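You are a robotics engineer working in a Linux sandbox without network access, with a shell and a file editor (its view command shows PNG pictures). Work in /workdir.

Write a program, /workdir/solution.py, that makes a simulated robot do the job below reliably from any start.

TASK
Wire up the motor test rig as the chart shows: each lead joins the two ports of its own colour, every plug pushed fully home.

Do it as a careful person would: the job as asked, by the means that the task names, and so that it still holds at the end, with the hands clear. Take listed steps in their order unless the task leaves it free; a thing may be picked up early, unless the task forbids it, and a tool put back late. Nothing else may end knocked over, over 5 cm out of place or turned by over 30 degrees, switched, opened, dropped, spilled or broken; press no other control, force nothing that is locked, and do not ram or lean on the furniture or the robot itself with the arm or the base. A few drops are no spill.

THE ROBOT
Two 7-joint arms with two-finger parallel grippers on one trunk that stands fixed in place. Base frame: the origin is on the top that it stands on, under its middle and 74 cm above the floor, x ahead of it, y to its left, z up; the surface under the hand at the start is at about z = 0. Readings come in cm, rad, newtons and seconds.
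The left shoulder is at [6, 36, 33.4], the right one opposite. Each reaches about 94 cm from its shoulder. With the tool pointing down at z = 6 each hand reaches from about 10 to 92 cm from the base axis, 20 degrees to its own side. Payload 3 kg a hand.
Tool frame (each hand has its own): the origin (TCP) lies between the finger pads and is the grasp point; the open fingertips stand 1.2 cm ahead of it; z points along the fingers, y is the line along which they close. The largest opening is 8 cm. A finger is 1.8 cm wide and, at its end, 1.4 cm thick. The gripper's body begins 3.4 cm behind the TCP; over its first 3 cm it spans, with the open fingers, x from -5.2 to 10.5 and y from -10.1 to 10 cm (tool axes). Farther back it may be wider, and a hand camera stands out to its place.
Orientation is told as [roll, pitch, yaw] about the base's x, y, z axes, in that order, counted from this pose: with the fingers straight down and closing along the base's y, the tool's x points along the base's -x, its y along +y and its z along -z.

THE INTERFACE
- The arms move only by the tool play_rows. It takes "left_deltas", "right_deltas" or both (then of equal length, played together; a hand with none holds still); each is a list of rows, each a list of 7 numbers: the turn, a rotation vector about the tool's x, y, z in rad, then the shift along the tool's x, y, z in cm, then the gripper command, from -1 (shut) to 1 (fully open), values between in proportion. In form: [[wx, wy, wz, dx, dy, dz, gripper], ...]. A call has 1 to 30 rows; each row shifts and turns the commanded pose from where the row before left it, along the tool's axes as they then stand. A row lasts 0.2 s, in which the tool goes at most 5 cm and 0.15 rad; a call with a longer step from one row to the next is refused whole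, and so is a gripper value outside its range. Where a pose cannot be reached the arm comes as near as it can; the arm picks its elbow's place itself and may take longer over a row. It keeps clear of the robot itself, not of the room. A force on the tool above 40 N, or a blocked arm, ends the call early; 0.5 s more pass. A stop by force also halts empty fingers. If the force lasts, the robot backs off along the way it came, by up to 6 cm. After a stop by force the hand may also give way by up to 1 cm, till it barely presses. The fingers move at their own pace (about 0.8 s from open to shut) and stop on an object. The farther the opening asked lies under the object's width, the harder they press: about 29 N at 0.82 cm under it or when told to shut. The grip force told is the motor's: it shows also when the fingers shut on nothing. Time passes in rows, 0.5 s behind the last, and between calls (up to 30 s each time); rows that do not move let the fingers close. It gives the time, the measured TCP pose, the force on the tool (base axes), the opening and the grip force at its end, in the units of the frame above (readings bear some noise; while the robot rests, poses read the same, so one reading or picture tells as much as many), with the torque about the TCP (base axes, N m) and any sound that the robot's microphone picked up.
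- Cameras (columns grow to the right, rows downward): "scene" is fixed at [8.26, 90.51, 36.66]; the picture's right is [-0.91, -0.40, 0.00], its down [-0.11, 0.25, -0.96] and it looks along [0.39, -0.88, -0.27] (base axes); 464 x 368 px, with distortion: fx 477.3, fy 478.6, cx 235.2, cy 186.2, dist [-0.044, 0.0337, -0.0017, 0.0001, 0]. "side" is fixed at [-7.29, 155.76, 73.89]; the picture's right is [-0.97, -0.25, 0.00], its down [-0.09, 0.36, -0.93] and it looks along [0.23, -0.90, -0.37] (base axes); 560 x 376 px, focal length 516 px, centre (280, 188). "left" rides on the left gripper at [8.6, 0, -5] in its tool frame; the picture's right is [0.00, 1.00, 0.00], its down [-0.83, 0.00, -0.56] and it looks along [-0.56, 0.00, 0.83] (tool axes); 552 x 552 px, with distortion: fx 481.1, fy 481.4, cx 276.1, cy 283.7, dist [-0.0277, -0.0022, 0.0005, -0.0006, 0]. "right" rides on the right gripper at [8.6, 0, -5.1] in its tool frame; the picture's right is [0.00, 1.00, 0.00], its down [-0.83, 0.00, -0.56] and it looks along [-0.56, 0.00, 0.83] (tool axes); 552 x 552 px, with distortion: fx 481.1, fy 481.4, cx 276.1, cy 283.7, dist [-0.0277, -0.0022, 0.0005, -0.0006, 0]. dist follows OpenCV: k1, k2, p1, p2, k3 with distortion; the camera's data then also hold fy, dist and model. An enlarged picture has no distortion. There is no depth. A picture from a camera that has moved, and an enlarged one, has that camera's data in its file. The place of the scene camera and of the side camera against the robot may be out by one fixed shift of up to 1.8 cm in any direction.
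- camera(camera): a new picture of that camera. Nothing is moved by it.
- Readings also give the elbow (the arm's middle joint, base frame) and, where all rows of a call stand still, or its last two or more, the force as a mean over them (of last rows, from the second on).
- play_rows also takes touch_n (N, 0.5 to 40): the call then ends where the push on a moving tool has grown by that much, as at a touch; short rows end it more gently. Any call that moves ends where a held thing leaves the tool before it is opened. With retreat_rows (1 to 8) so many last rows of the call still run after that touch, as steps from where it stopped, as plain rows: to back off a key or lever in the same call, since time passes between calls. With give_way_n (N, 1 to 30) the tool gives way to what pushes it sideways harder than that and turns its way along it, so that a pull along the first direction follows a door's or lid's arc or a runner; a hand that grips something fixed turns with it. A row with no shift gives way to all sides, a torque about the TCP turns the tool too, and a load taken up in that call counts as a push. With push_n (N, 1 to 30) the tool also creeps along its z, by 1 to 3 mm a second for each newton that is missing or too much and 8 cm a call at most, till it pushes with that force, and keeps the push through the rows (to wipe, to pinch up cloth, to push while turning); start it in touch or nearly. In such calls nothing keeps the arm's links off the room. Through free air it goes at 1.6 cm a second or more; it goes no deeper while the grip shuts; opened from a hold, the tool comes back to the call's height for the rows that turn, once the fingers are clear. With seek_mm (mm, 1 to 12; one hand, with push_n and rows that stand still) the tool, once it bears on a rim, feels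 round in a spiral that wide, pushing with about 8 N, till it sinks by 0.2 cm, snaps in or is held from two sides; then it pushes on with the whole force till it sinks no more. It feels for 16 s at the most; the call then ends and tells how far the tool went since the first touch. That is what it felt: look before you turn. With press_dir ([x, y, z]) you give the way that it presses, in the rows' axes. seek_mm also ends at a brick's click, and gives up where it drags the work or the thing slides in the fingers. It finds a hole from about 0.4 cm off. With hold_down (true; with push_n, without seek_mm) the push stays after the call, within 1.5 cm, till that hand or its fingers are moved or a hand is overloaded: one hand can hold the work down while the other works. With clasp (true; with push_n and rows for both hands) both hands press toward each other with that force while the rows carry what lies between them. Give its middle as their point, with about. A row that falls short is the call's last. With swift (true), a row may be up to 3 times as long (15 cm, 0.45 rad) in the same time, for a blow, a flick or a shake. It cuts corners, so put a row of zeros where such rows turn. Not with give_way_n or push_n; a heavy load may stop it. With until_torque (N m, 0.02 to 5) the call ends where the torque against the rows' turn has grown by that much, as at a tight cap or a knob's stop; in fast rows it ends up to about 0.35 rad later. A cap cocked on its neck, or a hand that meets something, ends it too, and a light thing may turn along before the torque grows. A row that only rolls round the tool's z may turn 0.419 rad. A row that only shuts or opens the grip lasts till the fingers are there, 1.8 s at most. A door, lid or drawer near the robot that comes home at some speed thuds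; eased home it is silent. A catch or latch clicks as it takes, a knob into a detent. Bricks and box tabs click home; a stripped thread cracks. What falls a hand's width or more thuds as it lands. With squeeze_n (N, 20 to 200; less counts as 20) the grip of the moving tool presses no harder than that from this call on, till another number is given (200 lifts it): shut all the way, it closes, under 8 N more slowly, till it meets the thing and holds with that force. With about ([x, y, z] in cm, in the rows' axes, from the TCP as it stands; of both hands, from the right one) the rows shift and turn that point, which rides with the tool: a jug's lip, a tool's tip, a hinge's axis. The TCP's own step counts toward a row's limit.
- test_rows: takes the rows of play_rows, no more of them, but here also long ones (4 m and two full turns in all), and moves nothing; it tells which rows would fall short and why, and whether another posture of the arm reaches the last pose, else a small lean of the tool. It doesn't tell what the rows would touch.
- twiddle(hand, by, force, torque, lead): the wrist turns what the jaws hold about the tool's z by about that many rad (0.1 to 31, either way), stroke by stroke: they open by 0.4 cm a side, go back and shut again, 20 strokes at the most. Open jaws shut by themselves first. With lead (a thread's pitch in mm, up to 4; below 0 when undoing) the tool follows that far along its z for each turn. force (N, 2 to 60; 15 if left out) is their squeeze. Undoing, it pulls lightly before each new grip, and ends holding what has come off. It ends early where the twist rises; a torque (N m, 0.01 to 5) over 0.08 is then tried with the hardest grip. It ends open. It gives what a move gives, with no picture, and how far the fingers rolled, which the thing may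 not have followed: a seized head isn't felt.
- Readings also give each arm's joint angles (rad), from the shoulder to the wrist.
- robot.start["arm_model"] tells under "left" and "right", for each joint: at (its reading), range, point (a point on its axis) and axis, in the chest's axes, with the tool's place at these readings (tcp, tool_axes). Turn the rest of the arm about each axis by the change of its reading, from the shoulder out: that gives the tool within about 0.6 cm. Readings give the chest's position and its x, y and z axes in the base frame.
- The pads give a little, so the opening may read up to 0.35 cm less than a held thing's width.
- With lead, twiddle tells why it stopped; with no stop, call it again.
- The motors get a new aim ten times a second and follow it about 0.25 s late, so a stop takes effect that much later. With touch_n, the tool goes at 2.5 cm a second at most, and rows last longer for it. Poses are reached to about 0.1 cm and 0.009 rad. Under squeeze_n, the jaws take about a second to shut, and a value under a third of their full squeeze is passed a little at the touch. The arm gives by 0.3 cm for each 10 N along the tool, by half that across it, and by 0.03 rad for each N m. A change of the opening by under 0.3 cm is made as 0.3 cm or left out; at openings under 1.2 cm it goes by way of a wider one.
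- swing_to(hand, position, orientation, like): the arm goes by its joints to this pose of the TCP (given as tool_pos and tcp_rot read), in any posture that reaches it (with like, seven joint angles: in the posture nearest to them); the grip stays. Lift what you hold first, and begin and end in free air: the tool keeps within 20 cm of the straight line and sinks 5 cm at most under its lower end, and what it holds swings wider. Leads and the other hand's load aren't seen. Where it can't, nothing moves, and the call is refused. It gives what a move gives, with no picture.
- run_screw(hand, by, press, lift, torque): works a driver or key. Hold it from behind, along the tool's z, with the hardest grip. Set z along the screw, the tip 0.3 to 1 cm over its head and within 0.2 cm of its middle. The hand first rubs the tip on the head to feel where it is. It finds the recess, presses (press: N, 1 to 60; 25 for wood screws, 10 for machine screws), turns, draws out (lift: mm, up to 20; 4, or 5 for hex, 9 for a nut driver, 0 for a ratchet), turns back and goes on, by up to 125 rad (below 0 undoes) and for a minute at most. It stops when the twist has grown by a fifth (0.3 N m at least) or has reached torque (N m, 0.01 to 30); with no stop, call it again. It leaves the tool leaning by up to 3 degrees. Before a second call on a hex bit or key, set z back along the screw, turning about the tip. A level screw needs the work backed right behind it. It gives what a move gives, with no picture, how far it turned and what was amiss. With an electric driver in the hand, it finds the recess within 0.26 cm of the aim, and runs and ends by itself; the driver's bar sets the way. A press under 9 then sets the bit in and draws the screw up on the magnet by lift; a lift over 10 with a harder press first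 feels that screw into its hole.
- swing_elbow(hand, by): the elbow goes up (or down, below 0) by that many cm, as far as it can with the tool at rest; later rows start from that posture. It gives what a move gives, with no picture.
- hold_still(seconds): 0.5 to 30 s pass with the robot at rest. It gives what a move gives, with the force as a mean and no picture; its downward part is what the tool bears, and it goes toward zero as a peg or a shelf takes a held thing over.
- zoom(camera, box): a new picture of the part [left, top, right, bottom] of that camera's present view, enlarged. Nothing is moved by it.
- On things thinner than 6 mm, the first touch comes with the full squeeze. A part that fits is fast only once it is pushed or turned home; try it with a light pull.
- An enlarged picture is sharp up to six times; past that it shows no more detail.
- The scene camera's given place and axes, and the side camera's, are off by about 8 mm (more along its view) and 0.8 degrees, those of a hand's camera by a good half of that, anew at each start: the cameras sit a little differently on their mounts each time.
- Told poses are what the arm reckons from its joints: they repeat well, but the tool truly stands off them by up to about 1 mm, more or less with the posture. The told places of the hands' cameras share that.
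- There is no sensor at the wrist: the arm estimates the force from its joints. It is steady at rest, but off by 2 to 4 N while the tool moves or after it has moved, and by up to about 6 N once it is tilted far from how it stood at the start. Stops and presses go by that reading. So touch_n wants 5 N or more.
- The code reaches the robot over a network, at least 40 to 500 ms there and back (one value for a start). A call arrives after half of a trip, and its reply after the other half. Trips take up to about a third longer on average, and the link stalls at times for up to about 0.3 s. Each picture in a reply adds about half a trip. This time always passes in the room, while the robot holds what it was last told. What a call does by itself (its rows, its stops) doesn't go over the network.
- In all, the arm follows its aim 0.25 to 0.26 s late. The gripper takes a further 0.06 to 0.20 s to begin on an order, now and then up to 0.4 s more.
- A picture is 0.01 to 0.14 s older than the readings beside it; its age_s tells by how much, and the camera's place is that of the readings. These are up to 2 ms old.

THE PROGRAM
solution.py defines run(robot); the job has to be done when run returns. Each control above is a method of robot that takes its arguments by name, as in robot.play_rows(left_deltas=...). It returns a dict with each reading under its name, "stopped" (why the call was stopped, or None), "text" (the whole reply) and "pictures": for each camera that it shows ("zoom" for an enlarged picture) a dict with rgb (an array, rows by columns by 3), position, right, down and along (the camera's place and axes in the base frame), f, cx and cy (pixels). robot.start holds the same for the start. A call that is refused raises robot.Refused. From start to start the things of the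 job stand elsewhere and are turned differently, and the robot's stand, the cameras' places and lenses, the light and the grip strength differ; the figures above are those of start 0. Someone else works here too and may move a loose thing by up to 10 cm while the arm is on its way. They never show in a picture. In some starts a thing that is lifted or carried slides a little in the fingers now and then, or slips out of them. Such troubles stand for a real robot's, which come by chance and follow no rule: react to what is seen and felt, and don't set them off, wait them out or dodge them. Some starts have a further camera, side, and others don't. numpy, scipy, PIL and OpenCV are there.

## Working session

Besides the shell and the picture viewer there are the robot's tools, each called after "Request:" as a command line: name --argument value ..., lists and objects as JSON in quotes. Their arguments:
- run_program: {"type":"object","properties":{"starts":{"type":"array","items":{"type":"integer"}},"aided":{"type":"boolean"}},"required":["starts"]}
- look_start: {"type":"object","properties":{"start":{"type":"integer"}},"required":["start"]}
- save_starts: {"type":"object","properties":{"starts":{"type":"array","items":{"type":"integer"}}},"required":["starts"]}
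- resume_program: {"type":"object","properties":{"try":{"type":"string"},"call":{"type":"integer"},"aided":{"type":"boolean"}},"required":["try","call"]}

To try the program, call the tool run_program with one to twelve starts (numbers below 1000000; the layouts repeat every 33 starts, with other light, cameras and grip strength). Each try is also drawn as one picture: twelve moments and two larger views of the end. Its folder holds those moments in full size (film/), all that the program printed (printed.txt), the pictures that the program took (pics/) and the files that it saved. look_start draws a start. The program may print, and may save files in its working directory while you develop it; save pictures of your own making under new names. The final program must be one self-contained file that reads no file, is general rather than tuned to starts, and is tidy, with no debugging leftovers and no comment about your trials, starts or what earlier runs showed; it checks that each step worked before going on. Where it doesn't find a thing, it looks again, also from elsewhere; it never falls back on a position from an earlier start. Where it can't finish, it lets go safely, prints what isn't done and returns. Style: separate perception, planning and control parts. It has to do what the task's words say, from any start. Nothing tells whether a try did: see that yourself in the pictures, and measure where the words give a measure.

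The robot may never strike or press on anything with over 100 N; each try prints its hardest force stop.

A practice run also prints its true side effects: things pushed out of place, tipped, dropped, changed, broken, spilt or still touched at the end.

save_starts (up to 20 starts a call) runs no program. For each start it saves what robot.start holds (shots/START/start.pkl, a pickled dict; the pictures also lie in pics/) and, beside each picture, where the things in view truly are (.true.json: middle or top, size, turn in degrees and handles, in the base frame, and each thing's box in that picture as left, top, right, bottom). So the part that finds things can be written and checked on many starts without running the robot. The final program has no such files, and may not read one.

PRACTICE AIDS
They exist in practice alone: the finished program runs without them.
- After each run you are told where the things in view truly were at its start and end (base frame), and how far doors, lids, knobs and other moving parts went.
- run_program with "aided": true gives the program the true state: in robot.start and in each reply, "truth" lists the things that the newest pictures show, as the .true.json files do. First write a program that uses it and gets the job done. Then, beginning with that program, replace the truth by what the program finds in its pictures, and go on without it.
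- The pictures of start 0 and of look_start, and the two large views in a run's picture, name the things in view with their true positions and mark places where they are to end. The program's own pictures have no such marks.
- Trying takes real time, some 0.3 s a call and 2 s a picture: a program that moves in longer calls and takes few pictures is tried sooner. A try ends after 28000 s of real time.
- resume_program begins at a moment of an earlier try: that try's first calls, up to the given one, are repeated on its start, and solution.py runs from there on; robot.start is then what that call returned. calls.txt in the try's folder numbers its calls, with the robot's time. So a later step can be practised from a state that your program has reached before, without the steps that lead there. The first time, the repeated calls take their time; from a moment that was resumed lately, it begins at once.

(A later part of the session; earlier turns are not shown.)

```bash
cd /workdir && ls && wc -l src/*.py dev/*.py | tail -60 && ls runs | tail -20
```

```text
dev
pics
runs
shots
solution.py
src
start0
   101 src/a_geometry.py
    55 src/b_things.py
    77 src/c_vision.py
   108 src/d1_rig.py
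   114 src/d2_colours.py
   208 src/d3_plugs.py
   128 src/e_arm.py
   195 src/f_room.py
   410 src/g_plans.py
    84 src/h1_hands.py
    28 src/h2_eyes.py
   398 src/i_job.py
     8 dev/aft.py
    51 dev/ba0.py
    35 dev/base.py
     3 dev/build.py
     8 dev/cache.py
    21 dev/cam.py
    46 dev/env.py
    12 dev/f.py
    22 dev/kin.py
    34 dev/kin0.py
    61 dev/lib1.py
   119 dev/lib2.py
    11 dev/m.py
    15 dev/maps.py
    12 dev/mont.py
    70 dev/sim.py
    15 dev/t1.py
    15 dev/t10.py
    26 dev/t11.py
    33 dev/t12.py
    16 dev/t13.py
    29 dev/t14.py
    21 dev/t15.py
    10 dev/t16.py
     7 dev/t17.py
    10 dev/t18.py
    15 dev/t19.py
    12 dev/t2.py
    15 dev/t20.py
    13 dev/t21.py
    10 dev/t22.py
    14 dev/t23.py
    21 dev/t3.py
    21 dev/t4.py
    15 dev/t5.py
     7 dev/t6.py
     9 dev/t7.py
     5 dev/t8.py
    16 dev/t9.py
    16 dev/truths.py
    69 dev/x_dev.py
     8 dev/x_pop.py
    38 dev/x_survey.py
     5 dev/x_t1.py
     6 dev/x_t2.py
    22 dev/x_t3.py
  2953 total
029_start0
030_start0
030_start1
030_start2
031_start0
031_start1
031_start2
032_start0
032_start1
032_start2
032_start3
032_start4
032_start8
033_start1
034_start1
035_start8
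036_start0
036_start1
036_start2
036_start3
```

```bash
cd /workdir && cat src/i_job.py
```

```text
# =============================================================================
# The job
# =============================================================================

class Job:
    ROUNDS, ATTEMPTS = 3, 6

    def __init__(self, robot):
        self.hands, self.room, self.floor = Hands(robot), Room(), Floor()
        self.planner = Planner(robot.start, self.room, self.floor)
        self.arms = self.planner.arms
        self.eyes = Eyes(self.hands, self.arms)
        self.rigs = {}          # the rig's pose as each arm reckons it
        self.ports = {}         # colour: its two ports, the outer one first
        self.spots = {}         # colour: where its lead was last seen or left
        self.loads = {}         # hand: what it holds

    def wire_up(self):
        self.study_rig()
        self.survey()
        for _ in range(self.ROUNDS):
            for colour in COLOURS:
                self.wire(colour)
            self.check_ports()
            if all(map(self.wired, COLOURS)):
                break

    def wired(self, colour):
        return all(port in self.room.seated for port in self.ports[colour])

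    def wire(self, colour):
        """Plug in both ends of a lead, starting a plug anew after each trouble."""
        troubles, step = 0, self.connect
        while not self.wired(colour) and troubles < self.ATTEMPTS:
            try:
                step(self.errand(colour))
                step = self.connect
            except Trouble as trouble:
                print(f"{colour} lead: {trouble}")
                troubles += 1
                step = self.rearrange if isinstance(trouble, NoGrasp) else self.connect
                self.recover()
            if self.hands.pops:
                self.check_ports()

    def errand(self, colour):
        first, second = sorted(self.ports[colour], key=lambda port: port in self.room.seated)
        return self.planner.errand(PlugShape(colour), first, second if second in self.room.seated else None)

    def connect(self, errand):
        giver = self.pick_up(errand)
        self.hand_over(giver, errand)
        self.plug_in(other(giver), errand)

    def rearrange(self, errand):
        """Lay a lead whose plugs cannot be taken down anew."""
        if errand.anchor is None:
            hand = self.pinch_up(errand.shape)
            self.set_down(hand)
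            self.rest(hand)
        else:
            self.planner.note_mishap(self.spots[errand.shape.colour])
            hand, errand = self.unplug(errand.shape, errand.anchor_port)
            self.plug_in(hand, errand)

    def recover(self):
        """Put down what is still held, and bring both hands back."""
        for hand in sorted(HANDS, key=lambda hand: hand in self.loads):
            for step in (self.set_down, self.let_go, self.rest):
                try:
                    step(hand)
                except Trouble as trouble:
                    print(trouble)

    # --- moving ------------------------------------------------------------------------------------

    def go(self, hand, joints, load=None):
        """Swing to the posture; tells whether there was a way."""
        if np.abs(self.hands.joints(hand) - joints).max() < 0.02:
            return True
        way = self.planner.route(hand, self.hands.state(), joints, load)
        for posture in way or ():
            self.hands.swing(hand, self.arms[hand], posture)
        return way is not None

    def go_to_any(self, hand, poses, dislike=0.0):
        joints, _, cost = self.planner.approaches(hand, np.array(poses), self.hands.width(hand),
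                                                  near=self.hands.joints(hand))
        cost = cost + dislike
        cost[~self.planner.clear_of_partner(hand, joints, 8, self.hands.joints(other(hand)))] = np.inf
        return any(self.go(hand, joints[i]) for i in np.argsort(cost)[:3] if np.isfinite(cost[i]))

    def rest(self, hand):
        if not self.go(hand, self.planner.rests[hand]):
            raise Trouble(f"the {hand} arm found no way back")

    def look_at(self, hand, point, distance):
        ways = np.array(list(itertools.product((0, -40, 40, -80, 80), (0, -14, 12)))) * DEG
        poses = [viewing_pose(point, distance, yaw, STRAIGHT_DOWN + lean) for yaw, lean in ways]
        return self.go_to_any(hand, poses, np.abs(ways) @ (0.3, 4))

    # --- getting to know the bench -----------------------------------------------------------------

    def study_rig(self):
        for hand in HANDS:
            pose = self.hands.pose(hand)
            self.hands.slide(hand, shifted(pose, max(36 - pose[2, 3], 0.1) * UP), 4)
        self.rest("right")
        for place in ((35, 3, 0), (25, 12, 0), (40, 18, 0), (35, -12, 0), (20, -5, 0)):
            if self.look_at("left", np.array(place), 44):
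                self.room.rig = find_rig(self.eyes.view("left"))
                if self.room.rig is not None:
                    break
        else:
            raise Trouble("the rig was not found")
        for hand in HANDS:
            self.study_camera(hand)
            self.rest(hand)

    def study_camera(self, hand):
        """See the ports from several sides, to learn the camera's mount and colours and the rig's pose."""
        middle, views = apply(self.room.rig, (-3.5, 3, 2.6)), []
        for distance, yaw, pitch in ((38, 0, 34), (27, 0, 5), (27, 50, 5), (27, 95, 0), (27, 95, 28), (27, 140, 30)):
            if self.go_to_any(hand, [viewing_pose(middle, distance + more, -self.arms[hand].side * yaw * DEG, pitch * DEG)
                                     for more in (0, 6)], (0, 1)):
                views.append(self.eyes.view(hand))
        self.eyes.mounts[hand], self.rigs[hand] = calibrate(views, self.room.rig)
        self.room.rig = self.rigs[hand]
        self.eyes.palettes[hand] = palette = Palette(views[0], self.room.rig)
        names = [palette.port_colour(views[0], place) for place in apply(self.room.rig, PORT_PLACES)]
        if all(names.count(colour) == 2 for colour in COLOURS):
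            outward = np.argsort(-length(PORT_PLACES - (0, 3, 0)))
            self.ports = {colour: [port for port in outward if names[port] == colour] for colour in COLOURS}

    def survey(self):
        """Look the whole bench over for the chart and the loose leads."""
        views = []
        for hand in HANDS:
            for x, y in ((15, 19), (40, 22)):
                if self.look_at(hand, np.array([x, self.arms[hand].side * y, 0]), 46):
                    views.append(self.eyes.view(hand))
                    self.floor.take_in(views[-1], self.room)
            self.rest(hand)
        if self.room.chart is None:
            self.room.chart = find_chart(self.floor)
        for colour in COLOURS:
            shape = PlugShape(colour)
            if not any(port in self.room.seated for port in self.ports[colour]):
                found = distinct([plug for view in views for plug in find_plugs(view, shape, self.room)], shape)
                places = [shape.centre(plug) for _, plug in found[:1]] + [p for p, _ in self.floor.strands(colour)]
                self.spots.update({colour: place for place in places[:1]})

    def check_ports(self):
        self.hands.pops = 0
        self.rest("right")
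        for yaw in (-50, -100, 0):
            if self.go_to_any("left", [viewing_pose(apply(self.room.rig, (-3.5, 4, 3)), 29, yaw * DEG, 0)]):
                self.hands.fingers("left", 8)
                self.port_views = getattr(self, "port_views", []) + [self.eyes.view("left")] + [
                    self.eyes.close_view("left", apply(self.room.rig, place), 14) for place in ((0, -2, 3), (-4, 9, 3))]
        self.rest("left")

    # --- taking a lead up --------------------------------------------------------------------------

    def look_for(self, errand):
        """Find the lead's loose plugs from above: the hand that sees them, and each (score, pose)."""
        shape = errand.shape
        for attempt in range(3):
            if attempt == 2 and errand.anchor is None or shape.colour not in self.spots:
                self.survey()
            spot = self.spots.get(shape.colour, self.room.port(errand.port))
            if errand.anchor is not None and attempt:
                spot = errand.anchor + (3 - 2 * attempt) * 5 * np.cross(UP, unit(spot - errand.anchor))
            hand = "left" if spot[1] > 0 else "right"
            self.rest(other(hand))
            self.hands.fingers(hand, 8)
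            if self.look_at(hand, spot * (1, 1, 0), 34 + 5 * attempt):
                view = self.eyes.view(hand)
                self.floor.take_in(view, self.room)
                found = [(score, plug) for score, plug in find_plugs(view, shape, self.room)
                         if errand.anchor is None or length(plug[:3, 3] - errand.anchor) < CABLE_LENGTH + 3]
                if found:
                    self.spots[shape.colour] = shape.centre(found[0][1])
                    return hand, found[:2]
        raise NoGrasp("no loose plug was found")

    def choose_pick(self, errand):
        """The best grasp, with its plug, the side to which the cable bends, and a close view from above."""
        shape = errand.shape
        hand, found = self.look_for(errand)
        for _, plug in ranked((pick.cost - 5 * score, plug) for score, plug in found
                              for pick in self.planner.picks(shape, plug)[:1]):
            view = self.eyes.close_view(hand, shape.centre(plug), 10)
            plug, _ = fit_plug([view], [1e-3], shape, plug, (0.02, 0.3, 0.3, 0.15, 0.01))
            curl = self.floor.curl(shape, plug) * (errand.anchor is None)
            for pick in self.planner.useful_picks(errand, with_blade_roll(view, shape, plug, 0), curl):
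                return pick, plug, curl, view
        raise NoGrasp("no plug can be taken where it lies")

    def pick_up(self, errand):
        """Take a plug by its front end, across the fingers; tells with which hand."""
        shape = errand.shape
        pick, plug, curl, above = self.choose_pick(errand)
        self.hover(pick)
        near = self.eyes.close_view(pick.hand, shape.points(plug, 2.0)[0], 7)
        plug, fits = locate_resting_plug([near, above], shape, plug, self.room)
        if fits[0] < 0.35:
            raise Trouble("the plug is not where it was seen")
        pose = self.planner.front_grasp(shape, plug, *pick.way)
        if pose is None:
            raise Trouble("there is no room for the fingers")
        self.grasp(pick.hand, pose, PICK_OPENING, (0.8, 1.35))
        hold = centred(inverse(self.hands.pose(pick.hand)) @ with_blade_roll(near, shape, plug, 0))
        self.take_up(pick.hand, Load(shape, hold, errand.anchor, curl @ pose[:3, :3]))
        return pick.hand

    def pinch_up(self, shape):
        """Take a loose lead by any part of it; tells with which hand."""
        picks = self.planner.pinches(shape.colour)
        if not picks:
            raise Trouble("no part of it can be taken")
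        pick = picks[0]
        self.hover(pick)
        self.grasp(pick.hand, pick.pose, PINCH_OPENING, (0.15, 1.6))
        self.take_up(pick.hand, Load(shape, make_pose((0, 0, 0.9)) @ turn("y", 90 * DEG)))
        return pick.hand

    def unplug(self, shape, port):
        """Draw a plug out of its port again; gives the hand that holds it and the errand back."""
        hand, load = self.grasp_standing(shape, port)
        self.hands.shift(hand, 2.5 * UP, 0.25)
        self.hands.pops = 0
        del self.room.seated[port]
        self.take_up(hand, load, 0.8 * (self.spots[shape.colour] - self.room.port(port)) * (1, 1, 0))
        return hand, self.planner.errand(shape, port, None)

    def grasp_standing(self, shape, port):
        """Take hold of the plug that stands in the port, with its cable out between the fingers."""
        cable = self.room.seated.pop(port)
        options = self.planner.standing_grasps(shape, port, cable)
        self.room.seated[port] = cable
        for _, hand, grip, way in options[:4]:
            self.rest(other(hand))
            self.hands.fingers(hand, RELEASE_OPENING + 1)
            if self.go(hand, way.hover):
                self.room.rig = self.rigs[hand]
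                seat = seated_pose(self.room.rig, port, shape)
                pose = seat @ turn("z", way.roll) @ inverse(grip)
                self.grasp(hand, pose, RELEASE_OPENING, (0.8, 1.35), 2.3)
                return hand, Load(shape, inverse(pose) @ seat, None, cable @ pose[:3, :3])
        raise Trouble("there is no way to the plug in its port")

    def hover(self, pick):
        self.planner.note_mishap(pick.pose[:3, 3])
        self.rest(other(pick.hand))
        self.hands.fingers(pick.hand, PICK_OPENING + 1.5)
        if not self.go(pick.hand, pick.hover):
            raise Trouble("there is no way to the lead")

    def grasp(self, hand, pose, opening, widths, slow=1.0):
        """Come in along the fingers and shut them; what they hold has to be as wide as expected."""
        self.hands.opening[hand] = opening
        self.hands.slide(hand, backed(pose, slow), 1.2)
        self.hands.slide(hand, pose, 0.4)
        self.hands.fingers(hand, 0)
        if not widths[0] < self.hands.width(hand) < widths[1]:
            raise Trouble("the grasp missed")

    def take_up(self, hand, load, toward=np.zeros(3)):
        self.loads[hand] = load
        self.floor.forget(load.shape.colour)
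        pose = self.hands.pose(hand)
        _, top, _ = self.planner.lift(hand, self.hands.joints(hand), pose, load, toward)
        rise = min(top[2, 3] - pose[2, 3], 3)
        self.hands.trace(hand, [shifted(pose, rise * UP), top], 1.5)

    # --- passing a plug on -------------------------------------------------------------------------

    def hand_over(self, giver, errand):
        """Pass the plug to the other hand, which takes it from behind, pointing along the fingers."""
        shape, taker, load = errand.shape, other(giver), self.loads[giver]
        grip, insertions = self.planner.takers_grip(taker, errand)
        for meeting in self.planner.meetings(giver, self.hands.joints(giver), load, errand, grip, insertions)[:6]:
            if self.go(giver, meeting.giving, load):
                self.hands.fingers(taker, TAKE_OPENING)
                if self.go(taker, meeting.hover):
                    break
        else:
            raise Trouble("the hands cannot meet")
        plug = self.hands.pose(giver) @ load.hold
        view = self.eyes.close_view(taker, shape.centre(plug), 7)
        seen, fits = track_plug([view], [0.1], shape, plug, np.array((0.2, 0.02, 0.15, 0.02, 0.15)))
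        pose = (seen if fits[0] > 0.45 else plug) @ turn("z", meeting.roll) @ inverse(grip)
        self.grasp(taker, pose, TAKE_OPENING, (0.8, 1.35))
        hold = grip @ turn("z", -meeting.roll if shape.keyed else 0)
        self.loads = {taker: Load(shape, hold, load.anchor, meeting.curl)}
        self.hands.fingers(giver, PICK_OPENING + 1)
        self.hands.slide(giver, backed(self.hands.pose(giver), HOVER))
        self.rest(giver)
        self.measure_hold(taker, 0.45)

    def measure_hold(self, hand, least):
        """See how the plug sits in the fingers; the picture counts if so much of the outline fits."""
        load, tool = self.loads[hand], self.hands.pose(hand)
        shape, plug = load.shape, tool @ load.hold
        view = self.eyes.close_view(hand, shape.points(plug, 1.8)[0], 5)
        seen, fits = track_plug([view], [0.03], shape, plug, np.array((0.25, 0.1, 0.25, 0.01, 0.1)))
        load.hold = centred(inverse(tool) @ with_blade_roll(view, shape, seen if fits[0] > least else plug, 0.7))

    # --- plugging in and putting down --------------------------------------------------------------

    def plug_in(self, hand, errand):
        shape, load, self.room.rig = errand.shape, self.loads[hand], self.rigs[hand]
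        ways = self.planner.insertions(hand, errand, load.hold, (0, np.pi) if shape.keyed else ROLLS,
                                       self.hands.joints(hand), load.curl)
        if load.anchor is None:
            way = self.lay_down(hand, errand, ways)
        else:
            way = next((way for way in ways[:4] if self.go(hand, way.hover, load)), None)
        if way is None:
            raise Trouble("there is no way to the port")
        self.push_home(hand, seated_pose(self.room.rig, errand.port, shape) @ turn("z", way.roll))
        self.room.seated[errand.port] = BEARINGS[bearing_of(way.pose[:3, :3] @ load.curl)]
        if load.anchor is not None:
            self.room.loops.append(self.ports[shape.colour])
        del self.loads[hand]
        self.let_go(hand)
        self.rest(hand)

    def lay_down(self, hand, errand, ways):
        """Go to the port so that the lead's other plug comes to lie beside the rig; gives the insertion."""
        load = self.loads[hand]
        for first, poses, way in itertools.islice(self.planner.lay_downs(hand, errand, ways, load.curl), 4):
            if self.go(hand, first, load):
                out = unit((poses[0] - way.pose)[:3, 3] * (1, 1, 0))
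                self.hands.trace(hand, poses[1:], 1.2)
                self.spots[load.shape.colour] = self.room.port(errand.port) + 12 * out
                return way
        return None

    def push_home(self, hand, seat):
        """Feel for the hole and push till the plug snaps in."""
        load = self.loads[hand]
        for attempt, twist in enumerate(np.array((0, 0, 12, -12)) * DEG):
            if attempt:
                self.hands.shift(hand, 3.5 * UP, 1.0)
                self.measure_hold(hand, 0.5)
            tool = seat @ turn("z", twist) @ inverse(load.hold)
            self.hands.slide(hand, shifted(tool, (load.shape.pin + 0.4) * UP), 1.0)
            self.hands.stand(hand, 2, push_n=30, seek_mm=4, press_dir=(-tool[2, :3]).tolist())
            if self.hands.heard("snap"):
                return
        self.hands.shift(hand, 3.5 * UP, 1.0)
        raise Trouble("the plug did not snap in")

    def set_down(self, hand):
        """Lay what the hand holds on a bare part of the table, and let go of it there."""
        load = self.loads.pop(hand, None)
        if load is None:
            return
        self.spots[load.shape.colour] = self.hands.pose(hand)[:3, 3]
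        if self.hands.width(hand) > 0.12:
            self.take_up(hand, load)
            del self.loads[hand]
            for first, poses in itertools.islice(self.planner.set_downs(hand, self.hands.joints(hand), load), 4):
                if self.go(hand, first, load):
                    self.spots[load.shape.colour] = (0.3 * poses[0] + 0.7 * poses[-1])[:3, 3]
                    self.hands.trace(hand, poses[1:], 1.2)
                    break
            self.let_go(hand)

    def let_go(self, hand):
        """Open the fingers and draw back; they open wide as soon as they can, to shed the cable."""
        if self.hands.opening[hand] > 5 or np.abs(self.hands.joints(hand) - self.planner.rests[hand]).max() < 0.1:
            return
        self.hands.fingers(hand, max(self.hands.opening[hand], RELEASE_OPENING))
        self.hands.slide(hand, backed(self.hands.pose(hand), 2.3), 0.8)
        while self.planner.finger_clearance(self.hands.pose(hand), 6) < 0.1:
            self.hands.shift(hand, 1.5 * UP, 0.8)
        self.hands.fingers(hand, 6)
        self.hands.slide(hand, backed(self.hands.pose(hand), 6))


def centred(hold):
    """The hold once the fingers have pressed the plug into their middle plane."""
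    along = hold[:3, 2]
    return shifted(tilted(hold, np.cross(along, unit(along * (1, 0, 1)))), (0, -hold[1, 3], 0))


def run(robot):
    job = Job(robot)
    try:
        job.wire_up()
    except Trouble as trouble:
        print(trouble)
        job.recover()
    missing = [colour for colour in COLOURS if not job.ports or not job.wired(colour)]
    print(f"Not wired: {', '.join(missing)}." if missing else "All leads are wired.")
```

```bash
cd /workdir && cat src/g_plans.py
```

```text
CAMERA = make_pose((8.6, 0, -5), np.column_stack([(0, 1, 0), unit((-0.83, 0, -0.56)), unit((-0.56, 0, 0.83))]))
STRAIGHT_DOWN = 34 * DEG        # the tool's pitch at which its camera looks straight down
FINGERTIP, PAD = 1.2, 1.8
HOVER = 5.0
PICK_OPENING, PINCH_OPENING, TAKE_OPENING, RELEASE_OPENING = 2.0, 3.2, 4.0, 1.7
ROLLS = np.arange(-180, 180, 15) * DEG
GRIP_DEPTHS = (1.3, 0.8, 0.45)
FRONT_GRIP = 0.7                # how much of a plug's body lies between the pads that pick it up

# How far out from the port and how high over its seat the hand goes to lay the free plug down.
LAYING_WAY = ((21, 18), (17, 14), (9, 8), (0, HOVER))
BEARINGS = np.array([flat(angle) for angle in np.arange(0, 360, 10) * DEG])

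# An errand brings a plug to a port. Either the lead's other plug is home at the anchor, or layings has
# the cost of laying it down at each bearing from the port. curls has the cost of each bearing for the cable.
Errand = namedtuple("Errand", "shape port anchor_port anchor layings curls")
Pick = namedtuple("Pick", "cost hand way pose hover")
Insertion = namedtuple("Insertion", "cost roll pose hover")
Meeting = namedtuple("Meeting", "cost giving roll hover curl")


def ranked(options):
    """The options that will do, the cheapest first."""
    return sorted((option for option in options if np.isfinite(option[0])), key=lambda option: option[0])


def cheapest(costs, count):
    """The indices of the lowest finite costs."""
    order = np.argsort(costs)[:count]
    return order[np.isfinite(costs[order])]


def viewing_pose(target, distance, yaw, pitch):
    pose = tool_pose((0, 0, 0), yaw, pitch)
    camera = pose @ CAMERA
    return shifted(pose, target - distance * camera[:3, 2] - camera[:3, 3])


def rest_pose(side):
    return tool_pose((37, side * 37, 44), -side * 90 * DEG)


def slanted_poses(side, random, count=50000):
    """Random turns of a tool that points down and toward the other arm."""
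    angles = random.uniform((0, 110 * DEG, -np.pi), (np.pi, 165 * DEG, np.pi), (count, 3)) * (-side, 1, 1)
    poses = np.tile(np.eye(4), (count, 1, 1))
    poses[:, :3, :3] = Rotation.from_euler("ZYZ", angles).as_matrix()
    return poses


def inline_hold(shape, depth):
    """A plug that points along the fingers, which reach so deep over its body."""
    return make_pose((0, 0, FINGERTIP + shape.shoulder - depth))


def hand_links(hold, grip):
    """For each roll, where the taker is in the giver's frame as a plug passes from the hold to the grip,
    and the gap between the hands."""
    links = hold @ np.array([turn("z", roll) for roll in ROLLS]) @ inverse(grip)
    giver, taker = hand_balls(PICK_OPENING), hand_balls(TAKE_OPENING)
    return links, ball_gap(giver[None, :, :3], giver[:, 3], apply(links, taker[:, :3]), taker[:, 3], False)


def seated_pose(rig, port, shape):
    """A plug that is home in the port, its blade along the rig's y."""
    return rig @ make_pose(PORT_PLACES[port] - shape.pin * UP, np.array([(0, 1, 0), (1, 0, 0), (0, 0, -1)]))


def bearing_of(directions):
    """The index of the bearing that is nearest to each direction."""
    return (directions @ BEARINGS.T).argmax(-1)


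def turning_cost(anchor):
    """The cost of each rad that an arm turns with a lead in its hand."""
    return 0.2 if anchor is None else 0.6


def laying_costs(layings, curl):
    """The cost of each bearing for the free plug if the cable tends to this side."""
    return layings + 4 * np.arccos(np.clip(BEARINGS @ unit(curl * (1, 1, 0)), -1, 1)) ** 2


class Planner(Router):
    """Chooses grasps, meetings of the hands, and ways to the ports."""

    def __init__(self, start, room, floor):
        super().__init__(start, room)
        self.floor = floor
        self.mishaps = np.zeros((0, 3))
        self.slants = {hand: slanted_poses(arm.side, self.random) for hand, arm in self.arms.items()}
        self.rests = {hand: arm.postures(rest_pose(arm.side)[None])[0][0] for hand, arm in self.arms.items()}

    def note_mishap(self, place):
        self.mishaps = np.vstack([self.mishaps, place])

    def dislike(self, places):
        """The cost of trying again where a step has failed."""
        gaps = length((places[..., None, :] - self.mishaps)[..., :2])
        return 3 * np.maximum(1 - gaps / 4, 0).sum(-1)

    def approaches(self, hand, poses, opening, back=0.0, near=None, pull=0.15):
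        """For each pose: the posture there, the posture drawn back from it, and their cost."""
        arm = self.arms[hand]
        joints, cost = arm.postures(poses, near, pull)
        hover, reached = arm.follow(joints, backed(poses, back))
        room = np.minimum(self.room_clearance(hand, joints, opening, False), self.room_clearance(hand, hover, opening))
        cost = cost + arm.strain(hover) + 0.3 * np.maximum(2 - room, 0)
        return joints, hover, np.where(reached & (room > 0.3), cost, np.inf)

    def clear_of_partner(self, hand, joints, opening, partner=None):
        partner = self.rests[other(hand)] if partner is None else partner
        return self.arm_clearance(hand, joints, opening, partner[None], 8) > 2.5

    def follows(self, hand, joints, poses):
        """The postures in which the arm passes through the poses, as far as it freely can."""
        arm, postures = self.arms[hand], [joints]
        for pose in poses:
            joints, reached = arm.follow(postures[-1][None], pose)
            if not reached[0] or arm.margins(joints).min() < min(0.2, arm.margins(postures[0]).min() - 0.02):
                break
            postures.append(joints[0])
        postures = np.array(postures)
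        free = (self.room_clearance(hand, postures, 1, False) > 0.3) & self.clear_of_partner(hand, postures, 1)
        return postures[1:][np.cumprod(free[1:]) > 0]

    def lift(self, hand, joints, pose, load, toward=np.zeros(3)):
        """Where to lift a plug to from the pose: the share of the wanted way that the arm can go,
        the tool's pose there, and its posture."""
        end = apply(pose @ load.hold, (0, 0, -load.shape.end))
        if load.anchor is None:
            way = toward + max(Load.HANG + 0.5 - end[2], 0) * UP
        else:
            way = 3 * unit(load.anchor - end) * (1, 1, 0) + max(9 - end[2], 0) * UP
        best, first = (0, pose, joints), shifted(pose, min(way[2], 3) * UP)
        for aside in [np.zeros(3)] + [r * length(way) * flat(a * DEG) for r in (0.2, 0.4) for a in range(0, 360, 45)]:
            poses = [first, *straight(first, shifted(pose, way + aside), 2.5)]
            postures = self.follows(hand, joints, poses)
            share = len(postures) / len(poses) - 0.01 * length(aside)
            if share > best[0]:
                best = (share, poses[len(postures) - 1], postures[-1])
            if len(postures) == len(poses):
                break
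        return best

    def finger_clearance(self, poses, opening):
        balls = finger_balls(opening)
        return (self.room.distance(apply(poses, balls[:, :3])) - balls[:, 3]).min(-1)

    # --- picking up --------------------------------------------------------------------------------

    def lowered(self, pose, opening, bite, play):
        """The tool over a thing at the pose's place, with the fingertips at least a bite past it and
        some play left to the room; or None."""
        poses = np.array([backed(pose, FINGERTIP - past) for past in np.arange(0.6, bite, -0.04)])
        free = self.finger_clearance(poses, opening) > play
        return poses[free.argmax()] if free.any() else None

    def front_grasp(self, shape, plug, flip, lean):
        """The tool's pose that has the pads on the plug's front end. It is square to the plug but for
        the lean, which is over 0 toward the cable."""
        pitch = -np.cos(flip) * (lean + np.arcsin(plug[2, 2]))
        place = apply(plug, (0, 0, -shape.pin - FRONT_GRIP / 2))
        pose = tool_pose(place, np.arctan2(plug[1, 2], plug[0, 2]) + flip, pitch)
        return self.lowered(pose @ make_pose((-np.cos(flip) * (PAD - FRONT_GRIP) / 2, 0, 0)), PICK_OPENING, 0.19, 0.1)

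    def clutter(self, tool, opening):
        """How much of the table under the open fingers is covered by leads."""
        strip = grid((-1, opening / 2 - 0.1), (1.01, opening / 2 + 1.5), 0.2, FINGERTIP).reshape(-1, 3)
        points = apply(tool, np.vstack([strip, strip * (1, -1, 1)]))
        return sum(self.floor.sample(points, self.floor.shares[colour]) for colour in COLOURS).mean()

    def reachable(self, grasps, opening):
        """Picks from (cost, way, pose) of grasps, the best first."""
        grasps = ranked((cost + 30 * self.clutter(pose, opening) + self.dislike(pose[:3, 3]), way, pose)
                        for cost, way, pose in grasps if self.hand_clearance(self.room.distance, pose, opening) > 0)[:60]
        picks = []
        for hand in HANDS if grasps else ():
            joints, hover, strain = self.approaches(hand, np.array([pose for *_, pose in grasps]), opening, HOVER)
            strain[~self.clear_of_partner(hand, joints, opening)] = np.inf
            picks += [Pick(cost + more, hand, way, pose, posture)
                      for (cost, way, pose), posture, more in zip(grasps, hover, strain)]
        return ranked(picks)

    def picks(self, shape, plug):
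        """The grasps by the plug's front end that leave room for the other hand, the best first."""
        grasps = []
        for way in itertools.product((0, np.pi), np.arange(-12, 19, 6) * DEG):
            pose = self.front_grasp(shape, plug, *way)
            if pose is not None:
                gaps = hand_links(inverse(pose) @ plug, inline_hold(shape, GRIP_DEPTHS[0]))[1]
                if gaps.max() > 0.7:
                    grasps.append((3 * abs(way[1]) + np.mean(gaps < 0.8), way, pose))
        return self.reachable(grasps, PICK_OPENING)

    def pinches(self, colour):
        """The grasps anywhere on a lead, the best first. Jaws that come in askew turn it as they shut."""
        grasps = []
        for place, yaw in self.floor.strands(colour):
            place = place + self.room.floor_height(place) * UP
            for flip, skew in itertools.product((0, np.pi), np.arange(-45, 46, 15) * DEG):
                pose = self.lowered(tool_pose(place, yaw + flip + skew), PINCH_OPENING, 0.1, 0.02)
                if pose is not None:
                    grasps.append((2 * abs(skew) + 0.2 * max(8 - self.room.distance(place + 9 * UP), 0), None, pose))
        return self.reachable(grasps, PINCH_OPENING)

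    def useful_picks(self, errand, plug, curl):
        """The grasps from which the plug can be brought to its port, the best first."""
        picks, tried = [], set()
        takers = {hand: self.takers_grip(other(hand), errand) for hand in HANDS}
        for pick in self.picks(errand.shape, plug):
            if (pick.hand, pick.way[0]) not in tried and takers[pick.hand]:
                tried.add((pick.hand, pick.way[0]))
                load = Load(errand.shape, inverse(pick.pose) @ plug, errand.anchor, curl @ pick.pose[:3, :3])
                share, _, joints = self.lift(pick.hand, pick.hover, pick.pose, load)
                for meeting in self.meetings(pick.hand, joints, load, errand, *takers[pick.hand], tries=30)[:1]:
                    picks.append(pick._replace(cost=pick.cost + 6 * (1 - share) + meeting.cost))
        return ranked(picks)

    # --- plugging in -------------------------------------------------------------------------------

    def errand(self, shape, port, anchor_port):
        """The cable should keep off the open ports, and tend to where the lead's other plug is to be."""
        place, anchor = self.room.port(port), None if anchor_port is None else self.room.port(anchor_port)
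        roots = np.array([place] if anchor is None else [place, (place + anchor) / 2])
        cables = (roots[:, None, None] + np.arange(2, 8)[:, None, None] * BEARINGS).reshape(-1, len(BEARINGS), 3)
        curls = sum(np.maximum(1 - length((cables - self.room.port(index))[..., :2]).min(0) / 3, 0)
                    for index in range(len(PORTS)) if index != port and index not in self.room.seated)
        if anchor is not None:
            return Errand(shape, port, anchor_port, anchor, None, curls + np.maximum(BEARINGS @ unit(place - anchor), 0))
        layings = self.layings(shape, port)
        curls = curls + np.array([laying_costs(layings, curl).min() for curl in BEARINGS])
        return Errand(shape, port, None, None, layings, curls)

    def insertions(self, hand, errand, hold, rolls, near=None, curl=None):
        """The ways to push a held plug home, the best first."""
        seat = seated_pose(self.room.rig, errand.port, errand.shape)
        poses = np.array([seat @ turn("z", roll) @ inverse(hold) for roll in rolls])
        fingers = self.finger_clearance(poses, RELEASE_OPENING)
        rolls, poses, fingers = (np.array(column)[fingers > 0.1] for column in (rolls, poses, fingers))
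        if not len(poses):
            return []
        joints, hover, cost = self.approaches(hand, poses, RELEASE_OPENING, HOVER, near, turning_cost(errand.anchor))
        cost[~self.clear_of_partner(hand, joints, RELEASE_OPENING)] = np.inf
        cost += np.maximum(0.5 - fingers, 0)
        if curl is not None:
            cost += errand.curls[bearing_of(poses[:, :3, :3] @ curl)]
        return ranked(map(Insertion, cost, rolls, poses, hover))

    def takers_grip(self, hand, errand):
        """The deepest grip that leaves the hand a fair choice of ways to bring the plug home, and those ways."""
        options = []
        for shallowness, depth in enumerate(GRIP_DEPTHS):
            grip = inline_hold(errand.shape, depth)
            insertions = self.insertions(hand, errand, grip, ROLLS)
            if insertions:
                options.append((shallowness ** 2 - np.sqrt(len(insertions)), grip, insertions))
        return ranked(options)[0][1:] if options else None

    def standing_grasps(self, shape, port, cable):
        """(cost, hand, grip, insertion) of the ways to take a plug in its port, the best first."""
        errand, options = Errand(shape, port, *[None] * 4), []
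        for hand in HANDS:
            grip, insertions = self.takers_grip(hand, errand) or (None, ())
            options += [(way.cost + 4 * abs(way.pose[:3, 1] @ cable), hand, grip, way) for way in insertions]
        return ranked(options)

    # --- handing over ------------------------------------------------------------------------------

    def meetings(self, giver, joints, load, errand, grip, insertions, tries=80):
        """The ways to pass a plug on from the giver in this posture, the best first.

        The taker comes along the plug from behind, with the cable hanging out between its fingers."""
        taker, pull = other(giver), turning_cost(load.anchor)
        now = self.arms[giver].poses(joints[None])[0]
        cost, gives, takes, rolls, cables = self.meeting_poses(giver, load, grip, (now @ load.hold)[:3, 3])
        outlets = np.sign(np.sum(takes[:, :3, 0] * cables, 1))
        curls = ((gives[:, :3, :3] @ load.curl)[:, None] @ takes[:, :3, :3])[:, 0]
        curls = unit(curls + 0.4 * outlets[:, None] * (1, 0, 0))
        onward = np.array([np.where(np.abs(np.sin(rolls - way.roll)) * load.shape.keyed < 0.01, way.cost, np.inf)
                           + errand.curls[bearing_of(curls @ way.pose[:3, :3].T)]
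                           + pull * angle_between(takes, way.pose) for way in insertions])
        cost += 0.5 * (outlets > 0)
        guess = cost + onward.min(0) + pull * angle_between(gives, now)
        best = cheapest(guess, 20 * tries)
        for poses, opening in ((gives[best], PICK_OPENING), (takes[best], TAKE_OPENING)):
            room = self.hand_clearance(self.room.distance, poses, opening)
            loops = self.hand_clearance(self.room.loop_distance, poses, opening)
            for column in (cost, guess):
                column[best] += np.where(room > 0.5, 0.3 * np.maximum(2 - room, 0) + 0.25 * np.maximum(-loops, 0), np.inf)
        best = best[cheapest(guess[best] + self.random.uniform(0, 1, len(best)), tries)]
        if not len(best):
            return []
        ways = [insertions[i] for i in onward[:, best].argmin(0)]
        giving, _, giving_cost = self.approaches(giver, gives[best], PICK_OPENING, HOVER, joints, pull)
        taking, hover, taking_cost = self.approaches(taker, takes[best], TAKE_OPENING, HOVER,
                                                     np.array([way.hover for way in ways]), pull)
        cost = cost[best] + giving_cost + taking_cost + [
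            way.cost + errand.curls[bearing_of(way.pose[:3, :3] @ curl)] for way, curl in zip(ways, curls[best])]
        cost[self.arm_clearance(taker, taking, TAKE_OPENING, giving, PICK_OPENING, False) < 0.3] = np.inf
        return ranked(map(Meeting, cost, giving, rolls[best], hover, curls[best]))

    def meeting_poses(self, giver, load, grip, near):
        """Random meetings in which the hands form a V: their cost, the giver's and the taker's poses,
        the taker's roll about the plug, and which way the cable hangs."""
        side = self.arms[giver].side
        links, gaps = hand_links(load.hold, grip)
        choice = self.random.choice(np.flatnonzero(gaps >= min(gaps.max(), 0.8)), len(self.slants[giver]))
        gives = self.slants[giver]
        pointing = (gives[:, :3, :3] @ links[choice, :3, 2:3])[..., 0]
        fit = (pointing[:, 2] < -0.3) & (side * pointing[:, 1] > -0.1) & (gaps[choice] > 0.4)
        gives, choice = gives[fit], choice[fit]
        plugs = gives @ load.hold
        cost, ends, cables = self.meeting_places(load, plugs[:, :3, 2], near)
        gives = shifted(gives, ends - apply(plugs, (0, 0, -load.shape.end)))
        takes = gives @ links[choice]
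        askew = np.abs(np.sum(unit(np.cross(plugs[:, :3, 2], cables)) * takes[:, :3, 0], 1))
        cost += 2 * askew + side * (gives[:, 1, 2] - takes[:, 1, 2]) + 0.6 * np.maximum(2 - gaps[choice], 0)
        fit = np.isfinite(cost) & (askew < 0.6)
        return cost[fit], gives[fit], takes[fit], ROLLS[choice[fit]], cables[fit]

    def meeting_places(self, load, axes, near):
        """Random places for the ends of plugs that point along the axes: their cost, the places,
        and which way the cable hangs."""
        if load.anchor is None:
            ends = self.random.uniform((18, -28, Load.HANG), (42, 28, Load.HANG + 4), axes.shape)
            cables = np.tile(-UP, (len(axes), 1))
            cost = 0.4 * np.maximum(7 - self.room.rig_distance(ends * (1, 1, 0)), 0)
        else:
            ends = load.anchor + self.random.uniform((-14, -14, 6), (14, 14, 17), axes.shape)
            cables = unit(unit(load.anchor + 3 * UP - ends) - 0.5 * UP)
            span = length(ends - 2 * axes - load.anchor - 5 * UP)
            cost = np.where(span < 14, 0.15 * np.abs(span - 11), np.inf)
        return cost + 0.08 * length(ends - near) + 1.5 * np.maximum(np.sum(axes * cables, 1) - 0.5, 0), ends, cables

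    # --- laying the free end down ------------------------------------------------------------------

    def awkwardness(self, colour, places, yaws):
        """How hard a plug would be to take that lay at each place and pointed along its yaw."""
        heights = self.room.floor_height(places)
        tools = np.array([tool_pose(place + 1.5 * flat(yaw) + (height + 1.9) * UP, yaw)
                          for place, yaw, height in zip(places, yaws, heights)])
        rooms = [self.hand_clearance(self.room.distance, tools @ turn("z", flip), PICK_OPENING) for flip in (0, np.pi)]
        return (8 * (np.max(rooms, 0) < 0.3) + 1 * (np.min(rooms, 0) < 0.3) + 2 * heights + self.dislike(places)
                + 6 * self.floor.sample(places, self.floor.crowding(colour))
                + 0.5 * np.maximum(2 - self.room.loop_distance(places + 3 * UP), 0))

    def layings(self, shape, port):
        """For each bearing from the port, the cost of laying the lead's free plug down there.
        The plug comes to rest some way off that bearing, so the neighbouring ones count too."""
        foot, yaws = self.room.port(port) * (1, 1, 0), np.arctan2(BEARINGS[:, 1], BEARINGS[:, 0])
        costs = np.mean([self.awkwardness(shape.colour, foot + far * BEARINGS, yaws) for far in (9, 11, 13, 15)], 0)
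        weights = np.maximum(BEARINGS @ BEARINGS.T - np.cos(45 * DEG), 0)
        track = foot + np.arange(10, 25)[:, None, None] * BEARINGS
        costs = weights @ costs / weights.sum(1) + 2 * self.floor.sample(track, self.floor.crowding(shape.colour)).mean(0)
        return np.where(self.room.distance(track + 1.5 * UP).min(0) > 0.9, costs, np.inf)

    def lay_downs(self, hand, errand, insertions, curl):
        """Ways to the port that draw the lead's free plug over a bare patch till it lies there, the best
        first. Each is its first posture, its poses, and the insertion that it leads to."""
        options = []
        for way in insertions:
            costs = laying_costs(errand.layings, way.pose[:3, :3] @ curl)
            options += [(way.cost + cost - costs.min(), out, way) for cost, out in zip(costs, BEARINGS)]
        for _, out, way in ranked(options)[:60]:
            for lean in np.array((0, 20, 40)) * DEG:
                poses = [shifted(tilted(way.pose, np.cross(out, UP) * lean * far / 21), far * out + z * UP)
                         for far, z in LAYING_WAY]
                backward = np.concatenate([straight(b, a, 4) for a, b in zip(poses, poses[1:])][::-1])
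                postures = self.follows(hand, way.hover, backward)
                if len(postures) == len(backward):
                    yield postures[-1], poses, way
                    break

    def bare_patches(self, colour, near):
        """Where a loose lead may be laid: the cost, the place of its held part, and the way it is drawn there."""
        places, yaws = grid((8, -36), (48, 37), 2, 0), np.arange(0, 360, 45) * DEG
        costs = np.mean([self.awkwardness(colour, places.reshape(-1, 3), np.full(places[..., 0].size, yaw))
                         for yaw in yaws[::2]], 0).reshape(places.shape[:2])
        costs = np.float32(costs + 0.3 * np.maximum(18 - places[..., 0], 0))
        patches = []
        for place, yaw in itertools.product(places[1:-1:2, 1:-1:2].reshape(-1, 3), yaws):
            strip = place + apply(turn("z", yaw), grid((-18, -4), (4.1, 4.1), 2, 0).reshape(-1, 3))
            cells = (strip - places[0, 0])[:, 1::-1] / 2
            if (cells >= 0).all() and (cells <= np.array(costs.shape[::-1]) - 1).all():
                patches.append((lookup(costs, cells).mean() + 0.06 * length(place - near), place, flat(yaw)))
        return ranked(patches)

    def set_downs(self, hand, joints, load):
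        """Ways to put a held lead on the table, the best first: each its first posture and its poses."""
        if load.anchor is None:
            patches = self.bare_patches(load.shape.colour, self.arms[hand].poses(joints[None])[0, :3, 3])
            run, drop = 16, Load.HANG
        else:
            port = length(self.room.port(slice(None)) - load.anchor).argmin()
            patches = ranked(zip(self.layings(load.shape, port), load.anchor * (1, 1, 0) + 13 * BEARINGS, BEARINGS))
            run, drop = 3, 7
        lowest = np.vstack([(0, 0, FINGERTIP), apply(load.hold, (0, 0, 0))])[:, 2].max()
        for _, place, out in patches[:12]:
            height = self.room.floor_height(place) + lowest + 0.7
            poses = np.array([tool_pose(place + height * UP, yaw) for yaw in np.arange(0, 360, 30) * DEG])
            low, _, cost = self.approaches(hand, poses, 6, HOVER, joints, turning_cost(load.anchor))
            cost -= 2 * (poses @ load.hold)[:, :3, 2] @ out
            for _, posture, pose in ranked(zip(cost, low, poses))[:3]:
                way = [shifted(pose, drop * UP - run * out), shifted(pose, 2 * UP - out), pose]
                backward = np.concatenate([straight(way[2], way[1], 4), straight(way[1], way[0], 4)])
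                postures = self.follows(hand, posture, backward)
                if len(postures) == len(backward):
                    yield postures[-1], way
                    break
```

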